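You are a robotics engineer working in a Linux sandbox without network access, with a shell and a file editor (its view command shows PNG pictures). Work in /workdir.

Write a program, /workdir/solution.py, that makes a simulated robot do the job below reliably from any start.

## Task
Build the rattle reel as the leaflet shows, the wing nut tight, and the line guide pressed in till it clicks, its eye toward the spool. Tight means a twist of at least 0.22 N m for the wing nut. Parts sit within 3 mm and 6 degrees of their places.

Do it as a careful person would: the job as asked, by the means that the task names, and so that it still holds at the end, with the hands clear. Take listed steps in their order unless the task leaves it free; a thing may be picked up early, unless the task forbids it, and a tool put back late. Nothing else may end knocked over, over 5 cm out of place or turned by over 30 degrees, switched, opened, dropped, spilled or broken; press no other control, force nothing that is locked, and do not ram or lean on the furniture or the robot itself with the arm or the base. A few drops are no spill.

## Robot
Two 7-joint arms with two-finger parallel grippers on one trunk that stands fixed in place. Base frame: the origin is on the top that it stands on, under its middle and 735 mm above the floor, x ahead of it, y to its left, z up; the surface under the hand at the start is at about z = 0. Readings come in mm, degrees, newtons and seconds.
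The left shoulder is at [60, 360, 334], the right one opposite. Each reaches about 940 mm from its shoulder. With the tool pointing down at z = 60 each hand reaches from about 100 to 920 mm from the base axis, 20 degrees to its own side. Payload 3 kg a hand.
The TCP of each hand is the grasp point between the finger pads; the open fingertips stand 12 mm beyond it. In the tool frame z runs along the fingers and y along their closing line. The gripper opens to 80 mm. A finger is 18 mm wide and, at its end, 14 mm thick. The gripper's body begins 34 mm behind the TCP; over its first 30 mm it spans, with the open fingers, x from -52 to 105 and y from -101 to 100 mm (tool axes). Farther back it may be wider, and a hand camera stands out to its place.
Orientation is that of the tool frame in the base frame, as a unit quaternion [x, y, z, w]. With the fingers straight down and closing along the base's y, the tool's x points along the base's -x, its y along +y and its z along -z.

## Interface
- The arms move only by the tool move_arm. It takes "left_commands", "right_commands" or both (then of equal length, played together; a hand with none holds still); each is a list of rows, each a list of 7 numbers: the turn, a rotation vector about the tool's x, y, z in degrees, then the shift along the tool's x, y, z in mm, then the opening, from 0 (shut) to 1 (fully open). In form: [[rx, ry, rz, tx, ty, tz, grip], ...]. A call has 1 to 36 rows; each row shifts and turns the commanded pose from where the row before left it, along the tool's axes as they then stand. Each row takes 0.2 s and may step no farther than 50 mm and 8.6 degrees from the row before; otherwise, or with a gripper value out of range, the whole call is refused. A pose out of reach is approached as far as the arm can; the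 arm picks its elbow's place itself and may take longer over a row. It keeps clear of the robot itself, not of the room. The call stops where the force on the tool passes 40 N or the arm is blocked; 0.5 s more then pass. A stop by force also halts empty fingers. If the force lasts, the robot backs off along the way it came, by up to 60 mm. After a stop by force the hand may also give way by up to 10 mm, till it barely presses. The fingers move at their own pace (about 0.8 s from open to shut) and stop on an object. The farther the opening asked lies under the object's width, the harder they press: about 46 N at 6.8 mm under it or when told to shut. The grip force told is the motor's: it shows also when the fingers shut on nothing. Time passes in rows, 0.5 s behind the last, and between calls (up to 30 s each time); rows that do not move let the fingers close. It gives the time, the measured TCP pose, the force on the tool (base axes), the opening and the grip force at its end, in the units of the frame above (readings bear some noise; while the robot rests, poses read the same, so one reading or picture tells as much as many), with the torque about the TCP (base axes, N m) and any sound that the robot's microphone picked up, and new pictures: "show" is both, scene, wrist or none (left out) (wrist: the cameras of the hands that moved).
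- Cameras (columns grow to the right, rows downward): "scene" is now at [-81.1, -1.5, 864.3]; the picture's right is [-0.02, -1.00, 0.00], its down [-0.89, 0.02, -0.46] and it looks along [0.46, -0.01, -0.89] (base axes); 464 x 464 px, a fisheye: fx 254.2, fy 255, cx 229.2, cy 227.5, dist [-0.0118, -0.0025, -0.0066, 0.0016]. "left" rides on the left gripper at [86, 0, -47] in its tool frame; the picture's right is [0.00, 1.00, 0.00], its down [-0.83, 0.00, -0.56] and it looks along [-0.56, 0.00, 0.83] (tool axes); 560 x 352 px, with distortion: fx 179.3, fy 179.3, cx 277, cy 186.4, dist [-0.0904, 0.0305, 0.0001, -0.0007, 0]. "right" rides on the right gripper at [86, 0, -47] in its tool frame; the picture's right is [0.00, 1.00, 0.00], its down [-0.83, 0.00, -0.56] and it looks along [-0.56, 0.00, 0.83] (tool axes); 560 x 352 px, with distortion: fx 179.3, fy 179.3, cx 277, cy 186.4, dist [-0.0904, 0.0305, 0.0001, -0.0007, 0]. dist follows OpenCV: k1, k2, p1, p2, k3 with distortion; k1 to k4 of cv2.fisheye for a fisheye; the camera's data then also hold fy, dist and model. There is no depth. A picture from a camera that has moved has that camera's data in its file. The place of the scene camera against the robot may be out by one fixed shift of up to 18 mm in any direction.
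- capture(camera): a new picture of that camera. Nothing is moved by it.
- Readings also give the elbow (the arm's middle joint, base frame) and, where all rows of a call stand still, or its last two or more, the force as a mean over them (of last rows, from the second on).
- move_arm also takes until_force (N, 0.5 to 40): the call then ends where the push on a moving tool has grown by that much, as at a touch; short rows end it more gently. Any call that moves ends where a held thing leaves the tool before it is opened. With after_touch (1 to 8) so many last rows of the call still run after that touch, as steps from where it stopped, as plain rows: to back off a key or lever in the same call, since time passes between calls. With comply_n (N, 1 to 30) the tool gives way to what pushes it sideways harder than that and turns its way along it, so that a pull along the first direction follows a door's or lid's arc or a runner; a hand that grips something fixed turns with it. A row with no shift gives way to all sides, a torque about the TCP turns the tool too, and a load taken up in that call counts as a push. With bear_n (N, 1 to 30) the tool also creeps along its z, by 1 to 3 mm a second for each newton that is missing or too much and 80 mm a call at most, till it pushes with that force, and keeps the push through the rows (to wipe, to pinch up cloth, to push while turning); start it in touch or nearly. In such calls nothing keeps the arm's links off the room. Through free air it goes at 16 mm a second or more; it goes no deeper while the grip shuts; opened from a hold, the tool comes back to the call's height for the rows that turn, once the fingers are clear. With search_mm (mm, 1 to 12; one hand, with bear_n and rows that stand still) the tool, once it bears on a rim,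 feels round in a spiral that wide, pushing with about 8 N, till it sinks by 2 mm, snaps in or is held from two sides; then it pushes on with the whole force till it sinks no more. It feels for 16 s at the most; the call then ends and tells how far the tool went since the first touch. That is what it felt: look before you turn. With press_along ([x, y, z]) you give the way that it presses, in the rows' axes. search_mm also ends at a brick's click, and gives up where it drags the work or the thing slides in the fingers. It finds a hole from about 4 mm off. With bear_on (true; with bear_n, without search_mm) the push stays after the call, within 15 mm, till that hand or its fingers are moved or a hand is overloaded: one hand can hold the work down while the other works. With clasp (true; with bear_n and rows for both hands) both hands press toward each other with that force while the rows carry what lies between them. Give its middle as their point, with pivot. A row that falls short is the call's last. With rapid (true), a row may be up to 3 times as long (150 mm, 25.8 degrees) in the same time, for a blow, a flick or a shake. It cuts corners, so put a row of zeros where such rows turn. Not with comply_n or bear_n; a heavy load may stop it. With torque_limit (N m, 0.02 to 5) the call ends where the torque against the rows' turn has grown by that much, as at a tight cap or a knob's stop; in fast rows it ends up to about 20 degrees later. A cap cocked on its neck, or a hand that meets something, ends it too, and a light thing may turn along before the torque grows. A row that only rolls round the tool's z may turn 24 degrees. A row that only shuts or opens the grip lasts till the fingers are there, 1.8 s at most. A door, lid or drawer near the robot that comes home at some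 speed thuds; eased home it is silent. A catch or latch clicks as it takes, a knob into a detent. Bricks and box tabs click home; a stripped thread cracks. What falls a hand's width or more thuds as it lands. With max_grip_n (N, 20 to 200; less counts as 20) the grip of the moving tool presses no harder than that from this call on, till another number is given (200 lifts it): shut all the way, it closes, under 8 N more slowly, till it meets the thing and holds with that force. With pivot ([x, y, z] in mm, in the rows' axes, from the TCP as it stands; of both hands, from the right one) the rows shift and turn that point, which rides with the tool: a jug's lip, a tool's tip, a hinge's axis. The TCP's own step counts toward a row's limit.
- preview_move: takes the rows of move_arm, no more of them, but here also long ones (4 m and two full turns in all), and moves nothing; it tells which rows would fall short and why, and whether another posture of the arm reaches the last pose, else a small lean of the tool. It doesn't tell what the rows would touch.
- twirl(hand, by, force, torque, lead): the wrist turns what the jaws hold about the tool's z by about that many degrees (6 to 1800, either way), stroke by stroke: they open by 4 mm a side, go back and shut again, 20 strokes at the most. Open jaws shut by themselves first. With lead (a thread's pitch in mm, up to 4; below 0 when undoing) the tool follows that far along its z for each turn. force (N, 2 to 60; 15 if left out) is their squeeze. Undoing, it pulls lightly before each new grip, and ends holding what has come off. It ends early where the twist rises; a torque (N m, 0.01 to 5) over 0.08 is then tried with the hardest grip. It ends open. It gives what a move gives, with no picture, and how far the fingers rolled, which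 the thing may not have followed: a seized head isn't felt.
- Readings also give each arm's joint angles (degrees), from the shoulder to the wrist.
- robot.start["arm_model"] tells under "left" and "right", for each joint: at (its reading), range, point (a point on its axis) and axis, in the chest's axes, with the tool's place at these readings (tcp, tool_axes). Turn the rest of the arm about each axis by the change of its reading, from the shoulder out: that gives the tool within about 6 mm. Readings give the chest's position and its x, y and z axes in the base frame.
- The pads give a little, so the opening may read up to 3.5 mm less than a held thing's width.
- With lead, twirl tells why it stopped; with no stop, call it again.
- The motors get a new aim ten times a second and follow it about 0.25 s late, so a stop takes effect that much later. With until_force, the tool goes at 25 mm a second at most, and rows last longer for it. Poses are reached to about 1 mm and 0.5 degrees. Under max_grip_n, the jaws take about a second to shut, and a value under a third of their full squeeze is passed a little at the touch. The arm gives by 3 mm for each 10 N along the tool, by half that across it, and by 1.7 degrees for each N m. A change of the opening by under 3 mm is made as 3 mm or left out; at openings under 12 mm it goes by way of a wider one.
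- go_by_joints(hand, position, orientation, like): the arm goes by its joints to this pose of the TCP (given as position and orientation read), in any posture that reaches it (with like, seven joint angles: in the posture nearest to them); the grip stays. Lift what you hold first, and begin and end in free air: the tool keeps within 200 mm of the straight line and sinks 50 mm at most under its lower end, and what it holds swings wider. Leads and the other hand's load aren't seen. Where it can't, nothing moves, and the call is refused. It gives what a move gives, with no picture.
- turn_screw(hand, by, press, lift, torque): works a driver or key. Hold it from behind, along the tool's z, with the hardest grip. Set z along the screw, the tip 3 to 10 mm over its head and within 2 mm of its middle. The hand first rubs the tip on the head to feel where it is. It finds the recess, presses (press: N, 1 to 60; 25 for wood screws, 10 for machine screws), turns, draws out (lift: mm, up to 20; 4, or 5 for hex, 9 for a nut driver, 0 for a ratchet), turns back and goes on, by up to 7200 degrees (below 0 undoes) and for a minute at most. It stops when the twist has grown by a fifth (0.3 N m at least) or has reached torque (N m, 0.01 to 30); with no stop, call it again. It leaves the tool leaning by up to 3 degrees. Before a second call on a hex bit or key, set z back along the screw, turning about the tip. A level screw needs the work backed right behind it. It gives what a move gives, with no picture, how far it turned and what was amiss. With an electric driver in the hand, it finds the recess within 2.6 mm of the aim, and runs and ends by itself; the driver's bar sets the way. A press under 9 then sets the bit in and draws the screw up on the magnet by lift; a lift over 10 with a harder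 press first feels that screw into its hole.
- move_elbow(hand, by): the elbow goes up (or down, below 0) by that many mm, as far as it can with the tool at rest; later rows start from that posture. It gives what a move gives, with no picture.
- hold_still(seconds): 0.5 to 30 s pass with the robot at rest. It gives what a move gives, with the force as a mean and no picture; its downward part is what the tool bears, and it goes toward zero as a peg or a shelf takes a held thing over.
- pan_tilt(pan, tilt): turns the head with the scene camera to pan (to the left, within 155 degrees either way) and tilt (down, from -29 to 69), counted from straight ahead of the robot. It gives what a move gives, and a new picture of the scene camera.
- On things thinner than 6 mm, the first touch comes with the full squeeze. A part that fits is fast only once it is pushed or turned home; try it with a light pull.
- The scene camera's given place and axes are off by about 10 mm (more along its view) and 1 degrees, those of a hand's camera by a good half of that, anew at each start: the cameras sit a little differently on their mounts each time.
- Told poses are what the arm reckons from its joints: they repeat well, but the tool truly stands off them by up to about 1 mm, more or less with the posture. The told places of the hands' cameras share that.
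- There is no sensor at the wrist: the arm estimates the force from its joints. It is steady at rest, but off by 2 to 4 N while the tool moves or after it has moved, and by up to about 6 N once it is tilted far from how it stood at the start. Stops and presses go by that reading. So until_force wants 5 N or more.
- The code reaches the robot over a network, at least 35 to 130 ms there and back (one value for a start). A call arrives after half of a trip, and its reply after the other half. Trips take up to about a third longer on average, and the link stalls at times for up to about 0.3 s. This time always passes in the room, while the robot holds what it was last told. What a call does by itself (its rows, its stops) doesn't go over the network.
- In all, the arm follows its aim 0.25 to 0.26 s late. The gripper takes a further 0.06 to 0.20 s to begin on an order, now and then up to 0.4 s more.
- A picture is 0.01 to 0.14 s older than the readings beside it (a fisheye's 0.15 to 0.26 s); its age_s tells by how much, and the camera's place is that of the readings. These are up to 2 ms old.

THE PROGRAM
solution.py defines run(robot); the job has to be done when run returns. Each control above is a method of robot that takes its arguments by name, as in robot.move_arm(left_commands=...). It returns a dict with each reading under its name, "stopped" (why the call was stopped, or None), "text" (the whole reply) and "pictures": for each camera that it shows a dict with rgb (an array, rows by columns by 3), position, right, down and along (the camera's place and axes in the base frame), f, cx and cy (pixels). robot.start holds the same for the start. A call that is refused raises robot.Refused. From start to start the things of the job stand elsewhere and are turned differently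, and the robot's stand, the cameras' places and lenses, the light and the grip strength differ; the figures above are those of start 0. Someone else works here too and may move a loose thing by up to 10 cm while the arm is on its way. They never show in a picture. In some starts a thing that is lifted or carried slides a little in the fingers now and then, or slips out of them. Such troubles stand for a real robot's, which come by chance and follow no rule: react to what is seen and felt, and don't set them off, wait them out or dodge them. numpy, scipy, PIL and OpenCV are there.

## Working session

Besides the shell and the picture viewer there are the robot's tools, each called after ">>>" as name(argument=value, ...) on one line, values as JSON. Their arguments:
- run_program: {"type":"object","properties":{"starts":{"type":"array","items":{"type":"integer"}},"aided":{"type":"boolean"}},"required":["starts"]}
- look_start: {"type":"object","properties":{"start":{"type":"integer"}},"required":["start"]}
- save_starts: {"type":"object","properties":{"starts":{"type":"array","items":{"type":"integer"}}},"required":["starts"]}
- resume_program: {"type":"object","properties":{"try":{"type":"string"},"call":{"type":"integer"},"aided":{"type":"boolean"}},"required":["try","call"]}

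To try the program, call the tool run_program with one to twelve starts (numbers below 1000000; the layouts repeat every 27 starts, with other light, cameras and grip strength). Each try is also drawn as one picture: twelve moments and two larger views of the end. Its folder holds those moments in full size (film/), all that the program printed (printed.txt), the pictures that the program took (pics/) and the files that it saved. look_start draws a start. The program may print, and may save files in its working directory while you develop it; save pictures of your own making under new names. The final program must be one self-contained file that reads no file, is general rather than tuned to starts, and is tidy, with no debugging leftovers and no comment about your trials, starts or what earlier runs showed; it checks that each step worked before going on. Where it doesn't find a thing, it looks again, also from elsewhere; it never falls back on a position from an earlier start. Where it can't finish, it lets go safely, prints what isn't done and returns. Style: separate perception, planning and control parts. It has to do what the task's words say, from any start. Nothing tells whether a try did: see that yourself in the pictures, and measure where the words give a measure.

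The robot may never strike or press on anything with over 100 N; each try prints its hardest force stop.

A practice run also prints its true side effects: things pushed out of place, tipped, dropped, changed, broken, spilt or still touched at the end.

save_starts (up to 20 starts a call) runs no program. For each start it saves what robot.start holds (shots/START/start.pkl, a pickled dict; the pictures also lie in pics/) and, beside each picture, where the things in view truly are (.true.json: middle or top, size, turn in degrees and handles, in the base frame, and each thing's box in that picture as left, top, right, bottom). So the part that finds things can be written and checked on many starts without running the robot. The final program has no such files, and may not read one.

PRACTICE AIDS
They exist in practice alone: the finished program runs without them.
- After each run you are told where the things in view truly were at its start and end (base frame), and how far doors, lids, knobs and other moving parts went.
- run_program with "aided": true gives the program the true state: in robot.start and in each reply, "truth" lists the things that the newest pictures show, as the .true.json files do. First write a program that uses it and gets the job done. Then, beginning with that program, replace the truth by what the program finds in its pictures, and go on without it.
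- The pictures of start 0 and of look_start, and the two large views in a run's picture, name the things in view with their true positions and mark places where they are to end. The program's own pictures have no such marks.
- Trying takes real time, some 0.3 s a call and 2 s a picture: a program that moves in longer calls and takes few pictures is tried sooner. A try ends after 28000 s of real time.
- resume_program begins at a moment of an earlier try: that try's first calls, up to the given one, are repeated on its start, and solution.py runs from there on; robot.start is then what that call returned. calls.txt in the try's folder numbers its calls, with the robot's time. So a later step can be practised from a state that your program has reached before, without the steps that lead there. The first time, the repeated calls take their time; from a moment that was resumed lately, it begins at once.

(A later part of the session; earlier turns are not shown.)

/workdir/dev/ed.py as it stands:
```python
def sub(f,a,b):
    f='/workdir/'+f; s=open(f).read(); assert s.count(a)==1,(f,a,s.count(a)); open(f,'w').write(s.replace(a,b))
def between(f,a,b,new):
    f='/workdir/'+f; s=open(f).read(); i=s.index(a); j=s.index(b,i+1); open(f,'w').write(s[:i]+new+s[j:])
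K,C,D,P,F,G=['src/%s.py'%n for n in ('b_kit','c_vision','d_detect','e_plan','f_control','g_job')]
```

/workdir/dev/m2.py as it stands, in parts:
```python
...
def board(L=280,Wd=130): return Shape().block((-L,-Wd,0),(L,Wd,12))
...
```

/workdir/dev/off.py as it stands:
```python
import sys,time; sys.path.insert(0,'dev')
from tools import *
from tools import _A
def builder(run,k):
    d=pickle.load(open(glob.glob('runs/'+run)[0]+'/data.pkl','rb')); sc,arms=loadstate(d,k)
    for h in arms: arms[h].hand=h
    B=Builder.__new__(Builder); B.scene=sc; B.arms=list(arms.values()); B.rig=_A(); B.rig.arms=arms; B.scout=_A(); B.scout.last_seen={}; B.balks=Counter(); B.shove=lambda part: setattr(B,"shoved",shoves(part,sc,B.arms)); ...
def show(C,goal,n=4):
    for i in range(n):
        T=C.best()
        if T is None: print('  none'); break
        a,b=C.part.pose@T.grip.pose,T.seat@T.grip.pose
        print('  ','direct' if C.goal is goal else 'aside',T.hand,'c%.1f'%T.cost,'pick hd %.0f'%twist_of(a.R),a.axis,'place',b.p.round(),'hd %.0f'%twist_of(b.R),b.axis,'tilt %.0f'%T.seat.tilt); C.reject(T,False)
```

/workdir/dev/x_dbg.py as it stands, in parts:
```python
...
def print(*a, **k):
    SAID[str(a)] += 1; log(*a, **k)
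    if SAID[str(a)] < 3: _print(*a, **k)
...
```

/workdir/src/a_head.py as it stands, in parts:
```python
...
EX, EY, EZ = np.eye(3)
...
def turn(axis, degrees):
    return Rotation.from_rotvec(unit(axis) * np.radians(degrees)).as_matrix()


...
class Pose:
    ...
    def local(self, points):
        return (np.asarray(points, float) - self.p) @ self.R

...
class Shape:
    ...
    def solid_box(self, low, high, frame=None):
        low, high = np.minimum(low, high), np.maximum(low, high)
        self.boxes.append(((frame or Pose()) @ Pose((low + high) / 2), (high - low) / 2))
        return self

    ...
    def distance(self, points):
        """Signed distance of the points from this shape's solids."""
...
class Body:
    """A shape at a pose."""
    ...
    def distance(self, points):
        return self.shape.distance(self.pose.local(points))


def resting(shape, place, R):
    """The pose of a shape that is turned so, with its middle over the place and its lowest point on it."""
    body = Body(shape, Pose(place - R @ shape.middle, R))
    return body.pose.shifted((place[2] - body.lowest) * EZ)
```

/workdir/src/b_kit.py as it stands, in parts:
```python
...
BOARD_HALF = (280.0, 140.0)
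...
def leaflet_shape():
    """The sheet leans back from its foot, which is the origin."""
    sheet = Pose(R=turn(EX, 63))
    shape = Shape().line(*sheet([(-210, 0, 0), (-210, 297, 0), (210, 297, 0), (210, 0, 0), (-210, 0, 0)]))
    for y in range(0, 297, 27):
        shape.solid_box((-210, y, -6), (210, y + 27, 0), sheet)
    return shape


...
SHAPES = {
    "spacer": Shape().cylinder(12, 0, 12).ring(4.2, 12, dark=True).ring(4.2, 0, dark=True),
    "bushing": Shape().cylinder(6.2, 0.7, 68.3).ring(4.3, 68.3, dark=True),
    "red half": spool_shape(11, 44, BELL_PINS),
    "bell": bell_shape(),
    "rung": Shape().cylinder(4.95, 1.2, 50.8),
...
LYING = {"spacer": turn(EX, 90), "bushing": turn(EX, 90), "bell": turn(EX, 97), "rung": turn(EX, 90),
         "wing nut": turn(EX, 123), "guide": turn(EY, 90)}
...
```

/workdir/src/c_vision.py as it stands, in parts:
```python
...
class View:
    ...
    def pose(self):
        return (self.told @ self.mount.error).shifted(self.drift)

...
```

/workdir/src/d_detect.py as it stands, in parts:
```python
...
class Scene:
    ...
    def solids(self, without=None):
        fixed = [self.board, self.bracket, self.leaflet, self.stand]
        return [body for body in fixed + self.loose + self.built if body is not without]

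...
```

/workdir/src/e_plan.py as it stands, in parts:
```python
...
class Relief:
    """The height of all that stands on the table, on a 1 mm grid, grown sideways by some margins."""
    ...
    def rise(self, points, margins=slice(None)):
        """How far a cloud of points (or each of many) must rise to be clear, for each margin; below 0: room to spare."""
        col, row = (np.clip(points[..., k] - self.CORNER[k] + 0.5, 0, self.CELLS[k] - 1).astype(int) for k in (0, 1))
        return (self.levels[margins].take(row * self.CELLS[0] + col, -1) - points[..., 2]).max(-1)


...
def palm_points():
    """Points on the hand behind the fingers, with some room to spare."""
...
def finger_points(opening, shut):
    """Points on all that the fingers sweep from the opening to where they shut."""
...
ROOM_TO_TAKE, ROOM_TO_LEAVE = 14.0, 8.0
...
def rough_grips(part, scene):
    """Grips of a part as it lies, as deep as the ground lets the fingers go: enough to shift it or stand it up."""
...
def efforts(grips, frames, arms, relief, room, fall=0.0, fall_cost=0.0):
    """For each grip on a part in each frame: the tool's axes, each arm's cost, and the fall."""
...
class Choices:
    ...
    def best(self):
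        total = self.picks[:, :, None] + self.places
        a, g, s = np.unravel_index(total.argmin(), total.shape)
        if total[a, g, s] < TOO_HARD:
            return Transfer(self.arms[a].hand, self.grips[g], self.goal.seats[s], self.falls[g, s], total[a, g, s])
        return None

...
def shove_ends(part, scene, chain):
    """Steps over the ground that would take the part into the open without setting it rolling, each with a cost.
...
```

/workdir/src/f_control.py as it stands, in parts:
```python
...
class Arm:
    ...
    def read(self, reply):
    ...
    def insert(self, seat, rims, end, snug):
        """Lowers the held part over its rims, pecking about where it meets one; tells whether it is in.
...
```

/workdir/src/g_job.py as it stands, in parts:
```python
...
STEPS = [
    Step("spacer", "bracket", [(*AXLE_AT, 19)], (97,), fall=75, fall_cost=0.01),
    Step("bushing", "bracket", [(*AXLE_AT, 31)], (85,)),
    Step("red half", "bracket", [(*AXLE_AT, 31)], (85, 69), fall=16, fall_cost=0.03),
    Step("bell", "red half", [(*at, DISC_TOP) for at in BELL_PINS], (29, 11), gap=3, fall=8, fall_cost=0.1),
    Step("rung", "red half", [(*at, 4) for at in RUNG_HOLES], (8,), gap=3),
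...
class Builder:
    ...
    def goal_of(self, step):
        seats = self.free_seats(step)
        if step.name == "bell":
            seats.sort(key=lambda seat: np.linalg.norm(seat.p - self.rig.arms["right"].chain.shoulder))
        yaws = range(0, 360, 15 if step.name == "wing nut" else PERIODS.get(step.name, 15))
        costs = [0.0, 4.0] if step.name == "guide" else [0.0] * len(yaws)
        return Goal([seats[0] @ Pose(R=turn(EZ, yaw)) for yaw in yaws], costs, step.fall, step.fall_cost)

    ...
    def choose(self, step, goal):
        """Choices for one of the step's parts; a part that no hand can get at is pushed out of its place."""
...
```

View /workdir/pics/m082b.png

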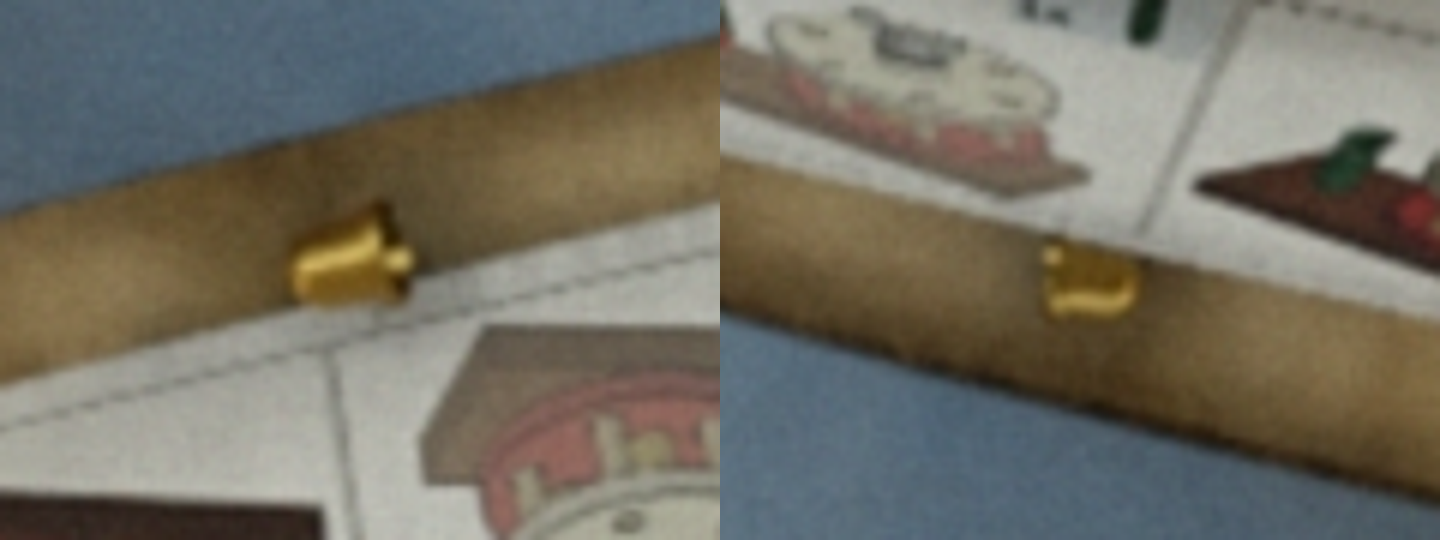

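```bash
cd /workdir; cat > dev/t_gap.py <<'EOF'
from off import *
def setup(k=5):
    B=builder('063_start300',k); return B,B.scene
B,sc=setup()
print(sc.board.pose.local(sc.leaflet.pose.p), sc.leaflet.pose.yaw, [b.name for b in sc.built], sc.leaflet.pose.local(np.array([438,-53,7.])))
step=STEPS[3]
for x in (-8,):
  for off in (4,6,8,11):
    for yaw in (0,15,50,90):
        B,sc=setup(); sc.loose=[b for b in sc.loose if b.name!='bell']
        p=sc.leaflet.pose([x,-off,0]); p[2]=0
        part=Body(SHAPES['bell'],resting(SHAPES['bell'],p,turn(EZ,sc.leaflet.pose.yaw+90+yaw)@LYING['bell']),'bell'); sc.loose.append(part)
        goal=B.goal_of(step); t=time.time(); B.shoved=None
        try: C=B.choose(step,goal); T=C.best(); r='%s c%.1f w%.0f'%(T.hand,T.cost,T.grip.width)
        except Mishap: r='shoves %d ends %d'%(len(B.shoved),len(shove_ends(part,sc,B.arms[0].chain)))
        print(x,off,yaw,'gap %.1f'%sc.leaflet.distance(part.pose(part.shape.corners)).min(),sc.leaflet.pose.R.T@part.pose.axis,'grips',len(rough_grips(part,sc)),r,'%.0fs'%(time.time()-t),flush=True)
EOF
python3 -c "import sys,os;sys.path.insert(0,'dev');exec(open('dev/t_gap.py').read())"; grep -n "def ground" -A10 src/d_detect.py; grep -n "def bell_shape" -A8 src/b_kit.py; grep -n '"bell"' src/b_kit.py; grep -n "def board_shape" -A14 src/b_kit.py
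```

```text
[  7.41 173.66   0.  ] -42.9305509069496 ['spacer', 'bushing', 'red half', 'bell', 'bell'] [-5.28 -9.64  7.11]
-8 4 0 gap -1.1 [ 0.99 -0.   -0.12] grips 1578 shoves 0 ends 6 16s
-8 4 15 gap -0.5 [ 0.96  0.26 -0.12] grips 1578 shoves 0 ends 6 17s
-8 4 50 gap -2.2 [ 0.64  0.76 -0.13] grips 1578 shoves 0 ends 6 13s
-8 4 90 gap -2.6 [ 0.    0.99 -0.13] grips 1578 shoves 0 ends 6 17s
-8 6 0 gap 0.7 [ 0.99 -0.   -0.12] grips 1578 shoves 0 ends 6 17s
-8 6 15 gap 1.2 [ 0.96  0.26 -0.12] grips 1578 shoves 0 ends 6 18s
-8 6 50 gap -0.4 [ 0.64  0.76 -0.13] grips 1578 shoves 0 ends 6 21s
-8 6 90 gap -0.8 [ 0.    0.99 -0.13] grips 1578 shoves 0 ends 6 16s
-8 8 0 gap 2.4 [ 0.99 -0.   -0.12] grips 1578 shoves 0 ends 7 25s
-8 8 15 gap 3.0 [ 0.96  0.26 -0.12] grips 1578 shoves 0 ends 7 23s
-8 8 50 gap 1.3 [ 0.64  0.76 -0.13] grips 1578 shoves 0 ends 7 18s
-8 8 90 gap 1.0 [ 0.    0.99 -0.13] grips 1578 right c27.4 w16 33s
-8 11 0 gap 5.1 [ 0.99 -0.   -0.12] grips 1578 shoves 7 ends 8 25s
-8 11 15 gap 5.7 [ 0.96  0.26 -0.12] grips 1578 shoves 7 ends 8 17s
-8 11 50 gap 4.0 [ 0.64  0.76 -0.13] grips 1578 shoves 7 ends 8 17s
-8 11 90 gap 3.7 [ 0.    0.99 -0.13] grips 1578 right c24.9 w16 27s
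281:    def ground(self, points):
282-        """The height of the broad, level top that lies under each point."""
283-        heights = np.zeros(len(points))
284-        for body in [self.board, self.bracket, *(b for b in self.built if "half" in b.name)]:
285-            for frame, *size in body.shape.boxes + body.shape.cylinders:
286-                q = np.abs((body.pose @ frame).local(points))[:, :2]
287-                if len(size) == 2:
288-                    on = (np.hypot(*q.T) < size[0]) & (size[0] > 20)
289-                else:
290-                    on = (q < size[0][:2]).all(1) & (size[0][:2].min() > 10)
291-                heights[on] = np.maximum(heights[on], body.pose(frame.p)[2] + np.atleast_1d(size[-1])[-1])
65:def bell_shape():
66-    shape = Shape().ring(8.5, 0.5).ring(4.0, 17.4).ring(2.3, 17.9, dark=True)
67-    profile = [(8.5, 0.5), (7.25, 5.0), (6.8, 12.0), (5.7, 15.5), (4.1, 17.3)]
68-    for (r0, z0), (r1, z1) in zip(profile, profile[1:]):
69-        shape.wall(r0, z0, r1, z1).solid_cylinder(r1, 0, z1)
70-    return shape.solid_cylinder(8.5, 0, 0.8).solid_cylinder(7.8, 0, 2.5)
71-
72-
73-def nut_shape():
119:    "bell": bell_shape(),
128:LYING = {"spacer": turn(EX, 90), "bushing": turn(EX, 90), "bell": turn(EX, 97), "rung": turn(EX, 90),
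144:    "bell": [((0.39, -0.92, -0.12), (-0.07, 0.22, 0.3), 1.0)],
30:def board_shape():
31-    shape = Shape().block((-BOARD_HALF[0], -BOARD_HALF[1], 0), (*BOARD_HALF, BOARD_TOP))
32-    for y in (35, 90):
33-        shape.block((130, y - 13, 12), (270, y + 13, 30))
34-    for x, y, _ in HOLDERS["rung"]:
35-        shape.ring(5.3, 30, (x, y), dark=True)
36-    shape.block((237, -108, 12), (263, -82, 27))
37-    for end, side in itertools.product((-1, 1), repeat=2):
38-        shape.block((end * 53.5, -45 + side * 38.5, 12), (end * 83.5, -45 + side * 48.5, 20))
39-    for end in (-1, 1):
40-        shape.block((end * 83.5, -70, 12), (end * 93.5, -20, 20))
41-    for x in (150, 200, 250):
42-        shape.solid_cylinder(1.6, 12, 22, (x, -35))
43-    shape.solid_cylinder(3.5, 12, 22, (-60, 80)).solid_cylinder(3.5, 12, 34, (0, 80))
44-    return shape.solid_cylinder(3.5, 12, 26, (60, 80)).solid_cylinder(8, 12, 20, (60, 80))
```

```bash
cd /workdir; cat > dev/t.py <<'EOF'
from off import *
B=builder('063_start300',5); sc=B.scene; sc.loose=[b for b in sc.loose if b.name!='bell']
print(BOARD_HALF)
p=sc.leaflet.pose([-8,-6,0]); p[2]=0
part=Body(SHAPES['bell'],resting(SHAPES['bell'],p,turn(EZ,sc.leaflet.pose.yaw+90+10)@LYING['bell']),'bell'); sc.loose.append(part)
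print(sc.leaflet.pose.local(part.middle))
G=rough_grips(part,sc); rel=Relief(sc.solids(part)); rows=[]
for g in G:
    t=part.pose@g.pose; f=finger_points(g.width+ROOM_TO_TAKE,g.width)
    rf=rel.rise(t(f)); rp=rel.rise(t(palm_points()))
    rows.append((max(rf[0]+.9,rp[1]+.5),g.cost,g.width,rf[0],rp[1],*(sc.leaflet.pose.R.T@t.axis),*(sc.leaflet.pose.R.T@t.R[:,0])[:2],*sc.leaflet.pose.local(t.p), sc.leaflet.distance(t(f)).min(), sc.leaflet.distance(t(palm_points())).min()))
rows=np.array(rows); print(rows[np.argsort(rows[:,0])][:12].round(1))
ok=rows[(rows[:,-1]>2)&(rows[:,-2]>0.5)]; print(len(ok)); print(ok[np.argsort(ok[:,1])][:12].round(1))
EOF
python3 -c "import sys,os;sys.path.insert(0,'dev');exec(open('dev/t.py').read())"; sed -n '/^class Chain/,/^def raised/p' src/e_plan.py
```

```text
(280.0, 140.0)
[-8.   -5.91  7.55]
[[ 19.8   9.6  17.8  18.9  -3.2  -0.1   0.4  -0.9   0.2  -0.9  -7.1  -9.7  16.1  -3.   11.2]
 [ 20.1  11.8  17.8  19.2   3.8  -0.    0.2  -1.    0.2  -1.   -6.3 -13.9  15.4  -0.    3.7]
 [ 20.1   9.6  17.8  19.2   3.8  -0.    0.2  -1.    0.2  -1.   -6.6 -12.4  15.4  -1.4   2.3]
 [ 20.1  16.2  20.   19.2   3.8   0.1   0.2  -1.   -0.2  -0.9  -9.5 -13.9  15.4  -1.2   3.3]
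 [ 20.6   7.2  17.8  19.7   0.8  -0.1   0.3  -0.9   0.2  -0.9  -7.2  -8.7  15.7  -3.    5.3]
 [ 20.6   9.3  17.8  19.7  15.7  -0.1   0.7  -0.7  -0.1   0.7  -7.1  -9.7  16.2  -2.8  21.1]
 [ 20.8  14.   20.   19.9  -3.2   0.1   0.4  -0.9  -0.2  -0.9  -8.6  -9.6  16.1  -2.9   8.1]
 [ 21.4   6.9  17.8  20.5   7.7  -0.1   0.5  -0.9   0.1  -0.9  -7.5  -7.5  16.3  -3.   13.1]
 [ 21.4   6.9  17.8  20.5  17.6  -0.1   0.5  -0.9  -0.1   0.9  -7.5  -7.5  16.3  -3.   -2.7]
 [ 21.5  11.6  20.   20.6  19.4   0.1   0.3  -0.9  -0.2  -0.9  -8.4  -8.7  15.7  -2.9   3.8]
 [ 25.6   7.8  17.8  19.9  25.1  -0.    0.2  -1.    0.2  -1.   -6.9 -10.9  15.3  -2.8   1. ]
 [ 25.6  12.2  20.   20.5  25.1   0.1   0.2  -1.   -0.2  -0.9  -8.8 -10.9  15.3  -2.9   0.6]]
0
[]
class Chain:
    """An arm's joints: in what posture it holds a pose of the tool, and how hard that is."""

    BOWL = np.array([turn(toward(a), tip) @ -EZ for tip, step in ((0, 360), (30, 60), (60, 36), (90, 30))
                     for a in range(0, 360, step)])
    # Spots on the hand, and how far the robot keeps each from the axis of an arm's base; its mast is thinner.
    SPOTS = np.array([(0, 0, -169), (0, 73, -65), (0, -73, -65), (88, 0, -69), (-6, 0, -55), (0, 0, 0)])
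    DISTANCES = np.array([151, 138, 138, 127, 157, 115]) - np.array([[0], [0], [70]])

    def __init__(self, start, hand):
        model = start["arm_model"][hand]
        chest = Pose(start["chest position"], np.array(start["chest axes"]).T)
        self.rest, self.limits = np.array(model["at"], float), np.array(model["range"], float).T
        self.points, self.axes = chest(model["point"]), np.array(model["axis"]) @ chest.R.T
        self.tool = chest @ Pose(model["tcp"], np.array(model["tool_axes"]).T)
        self.shoulder = self.points[0]
        self.pillars = self.shoulder * np.array([(1, 1, 0), (1, -1, 0), (0, 0, 0)])
        self.roll_sense = -np.sign(self.axes[6] @ self.tool.axis)

    def forward(self, joints):
        """Points and axes of the joints, and places and axes of the tool, for rows of joint angles."""
        R, t = np.tile(np.eye(3), (len(joints), 1, 1)), np.zeros((len(joints), 3))
        points, axes = [], []
        for k in range(7):
            points.append(R @ self.points[k] + t)
            axes.append(R @ self.axes[k])
            spin = Rotation.from_rotvec(axes[k] * (joints[:, [k]] - self.rest[k]), degrees=True).as_matrix()
            R, t = spin @ R, points[k] + np.einsum("nij,nj->ni", spin, t - points[k])
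        return np.stack(points, 1), np.stack(axes, 1), R @ self.tool.p + t, R @ self.tool.R

    def pose_at(self, joints):
        return Pose(*(tool[0] for tool in self.forward(np.array([joints], float))[2:]))

    def postures(self, poses):
        """Joint angles for the poses with the elbow up, and a strain that is infinite out of reach."""
        p, R = np.array([pose.p for pose in poses]), np.array([pose.R for pose in poses])
        joints = np.tile([0.0, 15.0, 0.0, 120.0, 0.0, 45.0, 0.0], (len(poses), 1))
        bearing = np.array([self.bearing(pose) - self.bearing(self.tool) for pose in poses])
        twist = np.array([twist_of(pose.R) - twist_of(self.tool.R) for pose in poses])
        joints[:, 0] = self.rest[0] + self.axes[0, 2] * bearing
        joints[:, 6] = self.rest[6] + self.roll_sense * (twist - bearing)
        for _ in range(25):
            points, axes, at, facing = self.forward(joints)
            miss = np.c_[p - at, 300 * Rotation.from_matrix(R @ facing.transpose(0, 2, 1)).as_rotvec()]
            J = np.concatenate([np.cross(axes, at[:, None] - points), 300 * axes], 2) * [[1], [1], [0], *[[1]] * 4]
            pull = np.linalg.solve(J.transpose(0, 2, 1) @ J + 150 * np.eye(6), miss[:, :, None])
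            joints += np.clip(np.degrees(J @ pull)[:, :, 0], -20, 20)
            joints[:, 3] = joints[:, 3].clip(30, 185)
        middle = self.limits.mean(0)
        joints[:, 6] = middle[6] + wrap(joints[:, 6] - middle[6])
        room = np.minimum(joints - self.limits[0], self.limits[1] - joints)
        room[:, 3] = np.minimum(room[:, 3] + 1, joints[:, 3] - 38)
        strain = 1.5 * (np.maximum(1 - room / [20, 20, 20, 14, 60, 20, 60], 0) ** 2).sum(1)
        leeway = self.leeways(poses).min(1)
        strain += (np.maximum(14 - leeway, 0) / 12) ** 2 + 0.3 * np.maximum(2 - leeway, 0)
        return joints, np.where((np.linalg.norm(miss, axis=1) < 3) & (room.min(1) > 2) & (leeway > -4), strain, np.inf)

    def leeways(self, poses):
        """For each pose, how much nearer the hand may come to each of the robot's pillars."""
        spots = np.array([pose(self.SPOTS) for pose in poses]) * [1, 1, 0]
        return (np.linalg.norm(spots[:, None] - self.pillars[:, None], axis=3) - self.DISTANCES).min(2)

    def skirt(self, way):
        """The way, bent round the pillars between its ends."""
        for k, pillar in enumerate(self.pillars):
            lacks = np.maximum(25 - self.leeways(way)[:, k], 0)
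            lacks[[0, -1]] = 0
            way = [pose.shifted(lack * toward(heading_of(pose.p - pillar))) for pose, lack in zip(way, lacks)]
        return way

    def bearing(self, pose):
        return heading_of(pose([0, 0, -210]) - self.shoulder)

    def link_points(self, joints, swivels=(0,)):
        """For each posture, points on the underside of the wrist and the forearm, swivelled about the tool's axis."""
        points, axes, _, _ = self.forward(joints)
        wrist, flange, up, across = points[:, 5], points[:, 6], self.roll_sense * axes[:, 4], axes[:, 5]
        head = flange + axes[:, 6] * ((wrist - flange) * axes[:, 6]).sum(1, keepdims=True)
        balls = [(head, 60), (wrist + 220 * up, 60), (wrist + 290 * up, 60), (points[:, 3], 70)]
        for swivel in swivels:
            spin = Rotation.from_rotvec(swivel * axes[:, 6], degrees=True)
            balls += [(head + spin.apply(wrist - head + along * up - aside * across), 54)
                      for along, aside in ((0, -5), (0, 40), (0, 85), (70, 80), (140, 55))]
        return np.concatenate([centre[:, None] + r * self.BOWL for centre, r in balls], 1)

    def link_cost(self, joints, relief):
        """What it costs that the links are near to things; the arm picks its swivel itself."""
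        upright_rise, any_rise = (relief.rise(self.link_points(joints, swivels), -1) for swivels in ((0,), (-50, -25, 25, 50)))
        return np.where(upright_rise > -5, np.inf, 7 * np.clip(any_rise / 15 + 0.7, 0, 1))


def twist_of(R):
    """The heading of a tool, once it is swung back to point straight down."""
    return heading_of(turn_between(R[:, 2], -EZ) @ -R[:, 0])


def raised(pose):
```

```bash
cd /workdir; nproc; free -g | head -2; cat dev/t_cover.py | head -50; sed -n 1,45p src/g_job.py
```

```text
2
               total        used        free      shared  buff/cache   available
Mem:               3           0           3           0           0           3
from off import *
seed=int(os.environ.get('SEED',0)); rng=np.random.default_rng(seed)
for name,k in [x for x in (('rung',8),('bushing',1),('guide',15),('bell',4),('washer',13),('wing nut',14),('spacer',0)) if x[0] in os.environ['PARTS']]:
  bad=[];n=0;t0=time.time()
  while n<int(os.environ.get('N',16)):
    B=builder('037_start7',k); sc=B.scene; step=[s for s in STEPS if s.name==name][0]
    sc.loose=[b for b in sc.loose if b.name!=name]
    q=np.array([rng.uniform(-150,270),rng.uniform(-150,130),0]); p=sc.board.pose(q); p[2]=sc.ground(p[None])[0]
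    if p[2]>40: continue
    yaw=rng.uniform(0,360); R=LYING.get(name,np.eye(3)) if name in ('rung','bushing','guide') or rng.random()<.6 else np.eye(3)
    b=Body(SHAPES[name],resting(SHAPES[name],p,turn(EZ,yaw)@R),name)
    gap=min(o.distance(b.pose(b.shape.skin(3))).min() for o in sc.solids())
    if gap<-0.6 or np.ptp(sc.ground(b.pose(b.shape.corners)))>1: continue
    sc.loose.append(b); n+=1
    goal=B.goal_of(step)
    try: B.choose(step,goal)
    except Mishap as e: bad.append((q.round()[:2],round(p[2]),round(b.pose.tilt),round(wrap(heading_of(b.pose.axis)+45,180)),'r',round(np.linalg.norm((p-sc.axle)[:2])),'shoves',len(B.shoved),[(round(wrap(heading_of(e.p-s.p)+45))) for a,s,e in B.shoved[:1]]))
  print(name,len(bad),'of',n,'%.0fs'%(time.time()-t0),*bad,sep='\n   ' if bad else ' ')


# ======================================================================================
# The job
# ======================================================================================

class Step(NamedTuple):
    """One step of the leaflet. Heights are those of the part over its seat."""

    name: str
    carrier: str
    seats: list             # on the carrier
    rims: tuple             # the heights at which the part has to find its way in
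    gap: float = 0.0        # the height at which it is let go
    fall: float = 0.0       # the greatest such height, where the hand has no room lower down
    fall_cost: float = 1.0

    @property
    def headroom(self):
        return self.rims[0] + 10


STEPS = [
    Step("spacer", "bracket", [(*AXLE_AT, 19)], (97,), fall=75, fall_cost=0.01),
    Step("bushing", "bracket", [(*AXLE_AT, 31)], (85,)),
    Step("red half", "bracket", [(*AXLE_AT, 31)], (85, 69), fall=16, fall_cost=0.03),
    Step("bell", "red half", [(*at, DISC_TOP) for at in BELL_PINS], (29, 11), gap=3, fall=8, fall_cost=0.1),
    Step("rung", "red half", [(*at, 4) for at in RUNG_HOLES], (8,), gap=3),
    Step("cream half", "red half", [(0, 0, 44)], (41, 25, 12)),
    Step("washer", "bracket", [(*AXLE_AT, 100)], (16,), fall=6, fall_cost=0.05),
    Step("wing nut", "bracket", [(*AXLE_AT, NUT_SEAT + THREAD)], (5.5,), gap=1.5),
    Step("guide", "bracket", [(*GUIDE_HOLE_AT, 10)], (9,), gap=3),
]
SCATTERED = {"red half": 1, "cream half": 1, "bell": 3, "spacer": 1, "wing nut": 1}
SPARE_TRIES, FRUITLESS_SEARCHES, MOST_BALKS = 14, 3, 3
PRESSES = (22, 30, 36, 40)
# For each try at a seat: by how much a held part has to match better elsewhere to count as slid.
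MARGINS = (0.25, 1.0, 0.1)

# Places of the hands over the board for a look at everything: x, y, z, heading, lean.
LOOKOUTS = {
    "right": [(200, -70, 190, -20, -25), (230, -10, 170, 90, -10), (200, -50, 190, 190, -20)],
    "left": [(-90, -20, 190, 180, -25), (-40, -50, 170, -90, -10), (20, -10, 190, 0, -25), (-60, -20, 190, 80, -15)],
}
SEARCH_SPOTS = [(x, y, 0) for y in (-60, -230, 90) for x in (0, -170, 170, -340, 340)]
```

```bash
cd /workdir; python3 - <<'EOF'
import sys; sys.path.insert(0,'dev')
from ed import *
sub(K,'''    for y in range(0, 297, 27):
        shape.solid_box((-210, y, -6), (210, y + 27, 0), sheet)
''','''    for low, high in itertools.pairwise((0, 3, 6, 10, 15, 21, 29, 40, *range(54, 298, 27))):
        shape.solid_box((-210, low, -6), (210, high, 0), sheet)
''')
EOF
python3 --version; cat > dev/t.py <<'EOF'
from off import *
for off,yaw in ((6,10),(6,0),(7,30),(8,60),(8,90)):
  B=builder('063_start300',5); sc=B.scene; sc.loose=[b for b in sc.loose if b.name!='bell']
  p=sc.leaflet.pose([-8,-off,0]); p[2]=0
  part=Body(SHAPES['bell'],resting(SHAPES['bell'],p,turn(EZ,sc.leaflet.pose.yaw+90+yaw)@LYING['bell']),'bell'); sc.loose.append(part)
  G=rough_grips(part,sc); rel=Relief(sc.solids(part)); rows=[]
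  for g in G:
    t=part.pose@g.pose; f=finger_points(g.width+ROOM_TO_TAKE,g.width)
    rf=rel.rise(t(f)); rp=rel.rise(t(palm_points()))
    rows.append((max(rf[0]+.9,rp[1]+.5),g.cost,g.width,rf[0],rp[1],*(sc.leaflet.pose.R.T@t.axis),*(sc.leaflet.pose.R.T@t.R[:,0])[:2],*sc.leaflet.pose.local(t.p), sc.leaflet.distance(t(f)).min(), sc.leaflet.distance(t(palm_points())).min()))
  rows=np.array(rows); print(off,yaw); print(rows[np.argsort(rows[:,0])][:4].round(1))
  c=efforts(G,[part.pose],B.arms,rel,ROOM_TO_TAKE)[1][:,:,0]; print('   pick', c.min(1),(c+[g.cost for g in G]).min(1))
EOF
python3 -c "import sys,os;sys.path.insert(0,'dev');exec(open('dev/t.py').read())"
```

```text
Python 3.13.15
6 10
[[  4.3  11.8  17.8   3.3   3.8  -0.    0.2  -1.    0.2  -1.   -6.3 -13.9  15.4  -0.    3.7]
 [  4.3  16.2  20.    3.3   3.8   0.1   0.2  -1.   -0.2  -0.9  -9.5 -13.9  15.4  -0.9   3.3]
 [  8.7   9.6  17.8   7.8   3.8  -0.    0.2  -1.    0.2  -1.   -6.6 -12.4  15.4  -1.    2.3]
 [ 12.2   9.6  17.8  11.3  -3.2  -0.1   0.4  -0.9   0.2  -0.9  -7.1  -9.7  16.1  -1.8  11.2]]
   pick [inf inf] [inf inf]
6 0
[[  1.3   9.6  17.8   0.4  -3.2   0.    0.4  -0.9   0.   -0.9  -7.8  -9.8  16.1   0.8  15. ]
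 [  2.8  11.8  17.8  -1.    2.3   0.    0.2  -1.    0.   -1.   -7.8 -14.1  15.4   4.7   6.2]
 [  2.8   9.6  17.8  -1.    2.3   0.    0.2  -1.    0.   -1.   -7.8 -12.6  15.4   3.3   4.8]
 [  4.3   7.8  17.8  -0.3   3.8   0.    0.2  -1.    0.   -1.   -7.8 -11.   15.3   1.9   3.5]]
   pick [inf inf] [inf inf]
7 30
[[  2.8  16.2  20.   -0.3   2.3  -0.    0.2  -1.    0.1  -1.   -6.6 -14.9  15.4   1.6   5. ]
 [  4.3  14.   20.    3.3   3.8  -0.    0.2  -1.    0.1  -1.   -6.8 -13.4  15.4   0.2   3.6]
 [  9.5  19.   20.5   8.6   7.7   0.1   0.5  -0.9  -0.2  -0.8 -12.4 -13.4  16.3  -2.2  10.6]
 [ 11.1  14.   20.   10.2  -3.2  -0.1   0.4  -0.9   0.1  -0.9  -7.2 -10.6  16.1  -0.7  13.6]]
   pick [inf inf] [inf inf]
8 60
[[ -0.1  13.2  18.2  -1.   -3.1   0.    0.3  -0.9  -0.1  -0.9 -10.6 -16.9  15.8   3.4  13. ]
 [  1.3  11.4  18.2   0.4  -3.2   0.1   0.4  -0.9  -0.1  -0.9 -10.3 -14.7  16.1   1.5  17.3]
 [  1.4  13.6  18.2  -1.    0.9   0.    0.2  -1.   -0.1  -1.  -10.9 -19.   15.4   5.4   8.7]
 [  2.7   9.5  18.2   1.8  -1.1   0.    0.3  -0.9  -0.1  -0.9 -10.2 -13.7  15.8   0.6  10.2]]
   pick [ inf 9.75] [  inf 22.93]
8 90
[[ -0.1   8.8  16.   -1.  -12.1   0.    0.3  -0.9   0.   -0.9  -8.  -17.4  15.8   7.6  15.5]
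 [ -0.1   4.3  16.   -1.   -3.2   0.    0.4  -0.9   0.   -0.9  -8.  -11.9  16.1   2.7  16.9]
 [ -0.1   8.2  15.   -1.   -3.2   0.    0.4  -0.9   0.   -0.9  -8.  -11.4  16.1   2.3  16.5]
 [ -0.1   3.8  16.   -1.   -1.1   0.    0.3  -0.9   0.   -0.9  -8.  -11.1  15.8   1.9   9.8]]
   pick [ inf 7.24] [  inf 12.93]
```

```bash
cd /workdir; sed -n '/    def fit(self/,/    def withdraw/p' src/g_job.py | head -150; grep -n "TOO_HARD" src/*.py
```

```text
src/e_plan.py:246:AWKWARD, EASY_ENOUGH, TOO_HARD = 4.0, 8.0, 28.0
src/e_plan.py:383:        kept = np.argsort(picks.min(0))[:max((picks.min(0) < TOO_HARD).sum(), 1)]
src/e_plan.py:396:        if total[a, g, s] < TOO_HARD:
src/e_plan.py:480:def detour(part, scene, arms, will_do, moves=2, limit=TOO_HARD):
src/e_plan.py:510:        aside = detour(part, scene, arms, lambda: direct().best(), limit=min(cost - 2, TOO_HARD))
src/e_plan.py:572:        ranked += [(cost + extra, arm, *push) for (cost, *push), extra in zip(found, ease) if extra < TOO_HARD]
src/e_plan.py:582:    return [(arm, pose) for cost, arm, pose in sorted(ranked, key=lambda item: item[0]) if cost < TOO_HARD]
src/g_job.py:448:        elif trouble > TOO_HARD and trouble_to_take(part, self.scene, self.arms, anyhow=True) > EASY_ENOUGH:
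```

```bash
cd /workdir; sed -n '308,495p' src/g_job.py
```

```text
    def study_hold(self, arm, view, margin):
        """Finds how the part sits in the fingers; the hand rises for that if something hides the part."""
        held, = arm.load()
        hidden = len(visible_edges(view, held, self.scene.solids())[0]) < 0.85 * len(visible_edges(view, held)[0])
        if hidden:
            arm.rise(55, 20.0)
            view = arm.look()
            held, = arm.load()
        self.check_hold(arm)
        refit_held(view, held, arm.grip, self.scene.solids(), margin)
        arm.held.pose = arm.pose.inverse() @ held.pose
        if hidden:
            arm.move([arm.aim.shifted(-55 * EZ)], step=15.0)

    def align(self, arm, step, seat, margin):
        """Brings the held part over its seat and looks at it; gives the height at which it is to be let go."""
        scene, carrier = self.scene, self.scene.fitted(step.carrier)
        self.carry(arm, carrier.pose @ seat, step.headroom)
        view = self.rig.look(arm, carrier.pose(seat.p) + step.rims[0] * EZ)
        if step.carrier == "red half":
            scene.refit_spool([view], arm.load())
        self.study_hold(arm, view, margin)
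        place, width = carrier.pose @ seat @ arm.held.pose.inverse(), round(arm.width)
        cost, fall = room_cost(Relief(scene.solids()), place, finger_points(width + ROOM_TO_LEAVE, width),
                               max(step.fall, step.gap) + 2.5, step.fall_cost)
        strain = arm.chain.postures([place.shifted(fall * EZ), place.shifted(70 * EZ)])[1].max()
        if np.isinf(cost + strain) or not arm.can_follow([place.shifted(fall * EZ)]):
            raise Mishap(f"the {step.name} has slid too far in the fingers")
        return max(fall, step.gap)

    def work_down(self, arm, step, seat):
        """Lets the cream half right itself where it has stopped, and turns it afresh while it hangs on the rungs.

        If it won't go down, it is taken off again, so that the rungs can be looked at.
        """
        for spin in (0, 0, 3, -3, 0):
            half, = arm.load()
            start = half.pose.p
            arm.let_go()
            self.scene.follow_down(self.rig.look(arm, half.middle), half, seat)
            if half.pose.p[2] < seat.p[2] + 4:
                return
            arm.move([arm.aim.shifted(half.pose.p - start)], step=4.0)
            if not arm.pinch(half, arm.grip):
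                self.scene.loose.append(half)
                break
            arm.rise(4)
            self.study_hold(arm, self.rig.look(arm, half.middle), MARGINS[0])
            place = seat @ Pose(R=turn(EZ, spin)) @ arm.held.pose.inverse()
            arm.move([Pose([*place.p[:2], arm.aim.p[2]], place.R)], swing=4.0)
            arm.lower(place, step.rims)
        else:
            if arm.height_over(seat) < 2.5:
                return
        arm.rise(step.headroom)
        raise Mishap("the cream half won't go onto the rungs")

    def bring_in(self, arm, step, seat):
        """Takes the held part into this seat on its carrier."""
        carrier, hold = self.scene.fitted(step.carrier), arm.held.pose
        for margin in MARGINS:
            arm.held.pose = hold
            end = self.align(arm, step, seat, margin)
            inside = arm.insert(carrier.pose @ seat, step.rims, end, snug="half" in step.name)
            self.check_hold(arm)
            if inside:
                break
            arm.rise(step.headroom - arm.height_over(carrier.pose @ seat))
        else:
            raise Mishap(f"the {step.name} won't go in")
        if step.name == "guide":
            self.clicked = arm.press(carrier.pose @ seat @ arm.held.pose.inverse(), PRESSES)
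        elif step.name == "cream half" and arm.height_over(carrier.pose @ seat) > 2.5:
            self.work_down(arm, step, carrier.pose @ seat)

    def fit_part(self, arm, step, transfer):
        """Fits the held part and checks that it sits there; one that slips out over its seat may have dropped into it."""
        carrier, place = self.scene.fitted(step.carrier), transfer.seat @ transfer.grip.pose
        seat, felt = carrier.pose.inverse() @ transfer.seat, True
        try:
            self.bring_in(arm, step, seat)
        except Slip:
            felt = False
            if np.linalg.norm((arm.pose.p - place.p)[:2]) > 25:
                raise
        arm.let_go()
        self.scene.built.append(Body(SHAPES[step.name], carrier.pose @ seat, step.name))
        arm.rise(max(place.p[2] + step.headroom, 150, arm.aim.p[2]) - arm.aim.p[2], 20.0)
        self.scout.verify(arm, self.scene.built[-1], felt)

    def place_part(self, step):
        """One move of the step's part: to its seat if it can go there, else aside."""
        if step.name == "cream half" and not self.hanging_parts(step):
            self.scout.inspect_rungs()
        goal = self.goal_of(step)
        choices = self.choose(step, goal)
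        transfer = self.fetch(choices, step.headroom if choices.goal is goal else 40)
        self.balks[choices.part] += transfer is None
        if transfer and choices.goal is goal:
            self.fit_part(self.rig.arms[transfer.hand], step, transfer)
        elif transfer:
            self.put_aside(self.rig.arms[transfer.hand], transfer)

    def tighten(self):
        """Screws the wing nut down from where it sits on its thread."""
        nut, home = self.scene.fitted("wing nut"), self.scene.axle[2] + NUT_SEAT
        for arm, grasp in screwing_poses(nut, self.arms):
            arm.opening = 40.0
            if self.rig.travel(arm, grasp.shifted(45 * EZ), [grasp]):
                self.rig.look(arm, nut.middle)
                tight, turned = arm.screw_down(grasp, nut.pose.p[2] - home)
                arm.rise(45)
                self.scene.refit_nut(self.rig.look(arm, nut.middle), max(nut.pose.p[2] - turned * PITCH / 360, home))
                self.scout.verify(arm, nut, tight)
                self.tight = tight and nut.pose.p[2] < home + 3.5
                break
        if not self.tight:
            raise Mishap("the wing nut isn't tight on the washer")

    def push_guide(self):
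        """Presses on the guide's eye with the shut fingers."""
        guide = self.scene.fitted("guide")
        top = np.array([*guide.pose.p[:2], guide.highest])
        for arm, pose in viewpoints(top, self.arms, Relief(self.scene.solids(guide)), (FINGERTIP + 8,), (0,)):
            arm.opening = 0.0
            if self.rig.travel(arm, pose.shifted(20 * EZ), [pose]):
                arm.clicked = False
                arm.move([pose], step=5.0)
                self.clicked = arm.press(pose.shifted(-8 * EZ), PRESSES)
                arm.rise(60, 20.0)
                return

    def move_away(self, part):
        """Puts a part where it is clearly easier to take."""
        trouble = trouble_to_take(part, self.scene, self.arms)
        limit = max(trouble - 2, AWKWARD)
        choices = detour(part, self.scene, self.arms, lambda: trouble_to_take(part, self.scene, self.arms) < limit)
        transfer = choices and self.fetch(choices, 40)
        if transfer:
            self.put_aside(self.rig.arms[transfer.hand], transfer)
        elif trouble > TOO_HARD and trouble_to_take(part, self.scene, self.arms, anyhow=True) > EASY_ENOUGH:
            self.shove(part)

    def attempt(self, action, *arguments):
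        """Runs the action once all parts are accounted for; after a mishap, it frees the hands."""
        self.scout.find_missing()
        try:
            action(*arguments)
        except Mishap as mishap:
            print(f"Trying again: {mishap}.")
            for arm in self.arms:
                if arm.held:
                    self.free_hand(arm)

    def make_room(self):
        """Moves the later parts that lie awkwardly to better places, while the spool isn't yet in the way."""
        for name in ("wing nut", "bell", "cream half"):
            for attempt in range(SCATTERED[name] + 3):
                self.scout.find_missing()
                awkward = [part for part in self.scene.loose
                           if part.name == name and trouble_to_take(part, self.scene, self.arms) > AWKWARD]
                if not awkward:
                    break
                self.attempt(self.move_away, awkward[attempt % len(awkward)])

    def steps_left(self):
        return [step for step in STEPS if sum(body.name == step.name for body in self.scene.built) < len(step.seats)]

    def build(self):
        self.scout.survey()
        self.assemble()

    def assemble(self):
        tries = Counter()
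        while steps := self.steps_left():
            step = steps[0]
            tries[step.name] += 1
            if tries[step.name] > SPARE_TRIES + 2 * len(step.seats):
                raise Stuck(f"the work doesn't get on to the {step.name}")
            if step.name == "red half" and tries[step.name] == 1:
                self.make_room()
            if step.name == "guide" and not self.tight:
                self.attempt(self.tighten)
            else:
                self.attempt(self.place_part, step)
        if not self.clicked:
            self.push_guide()
```

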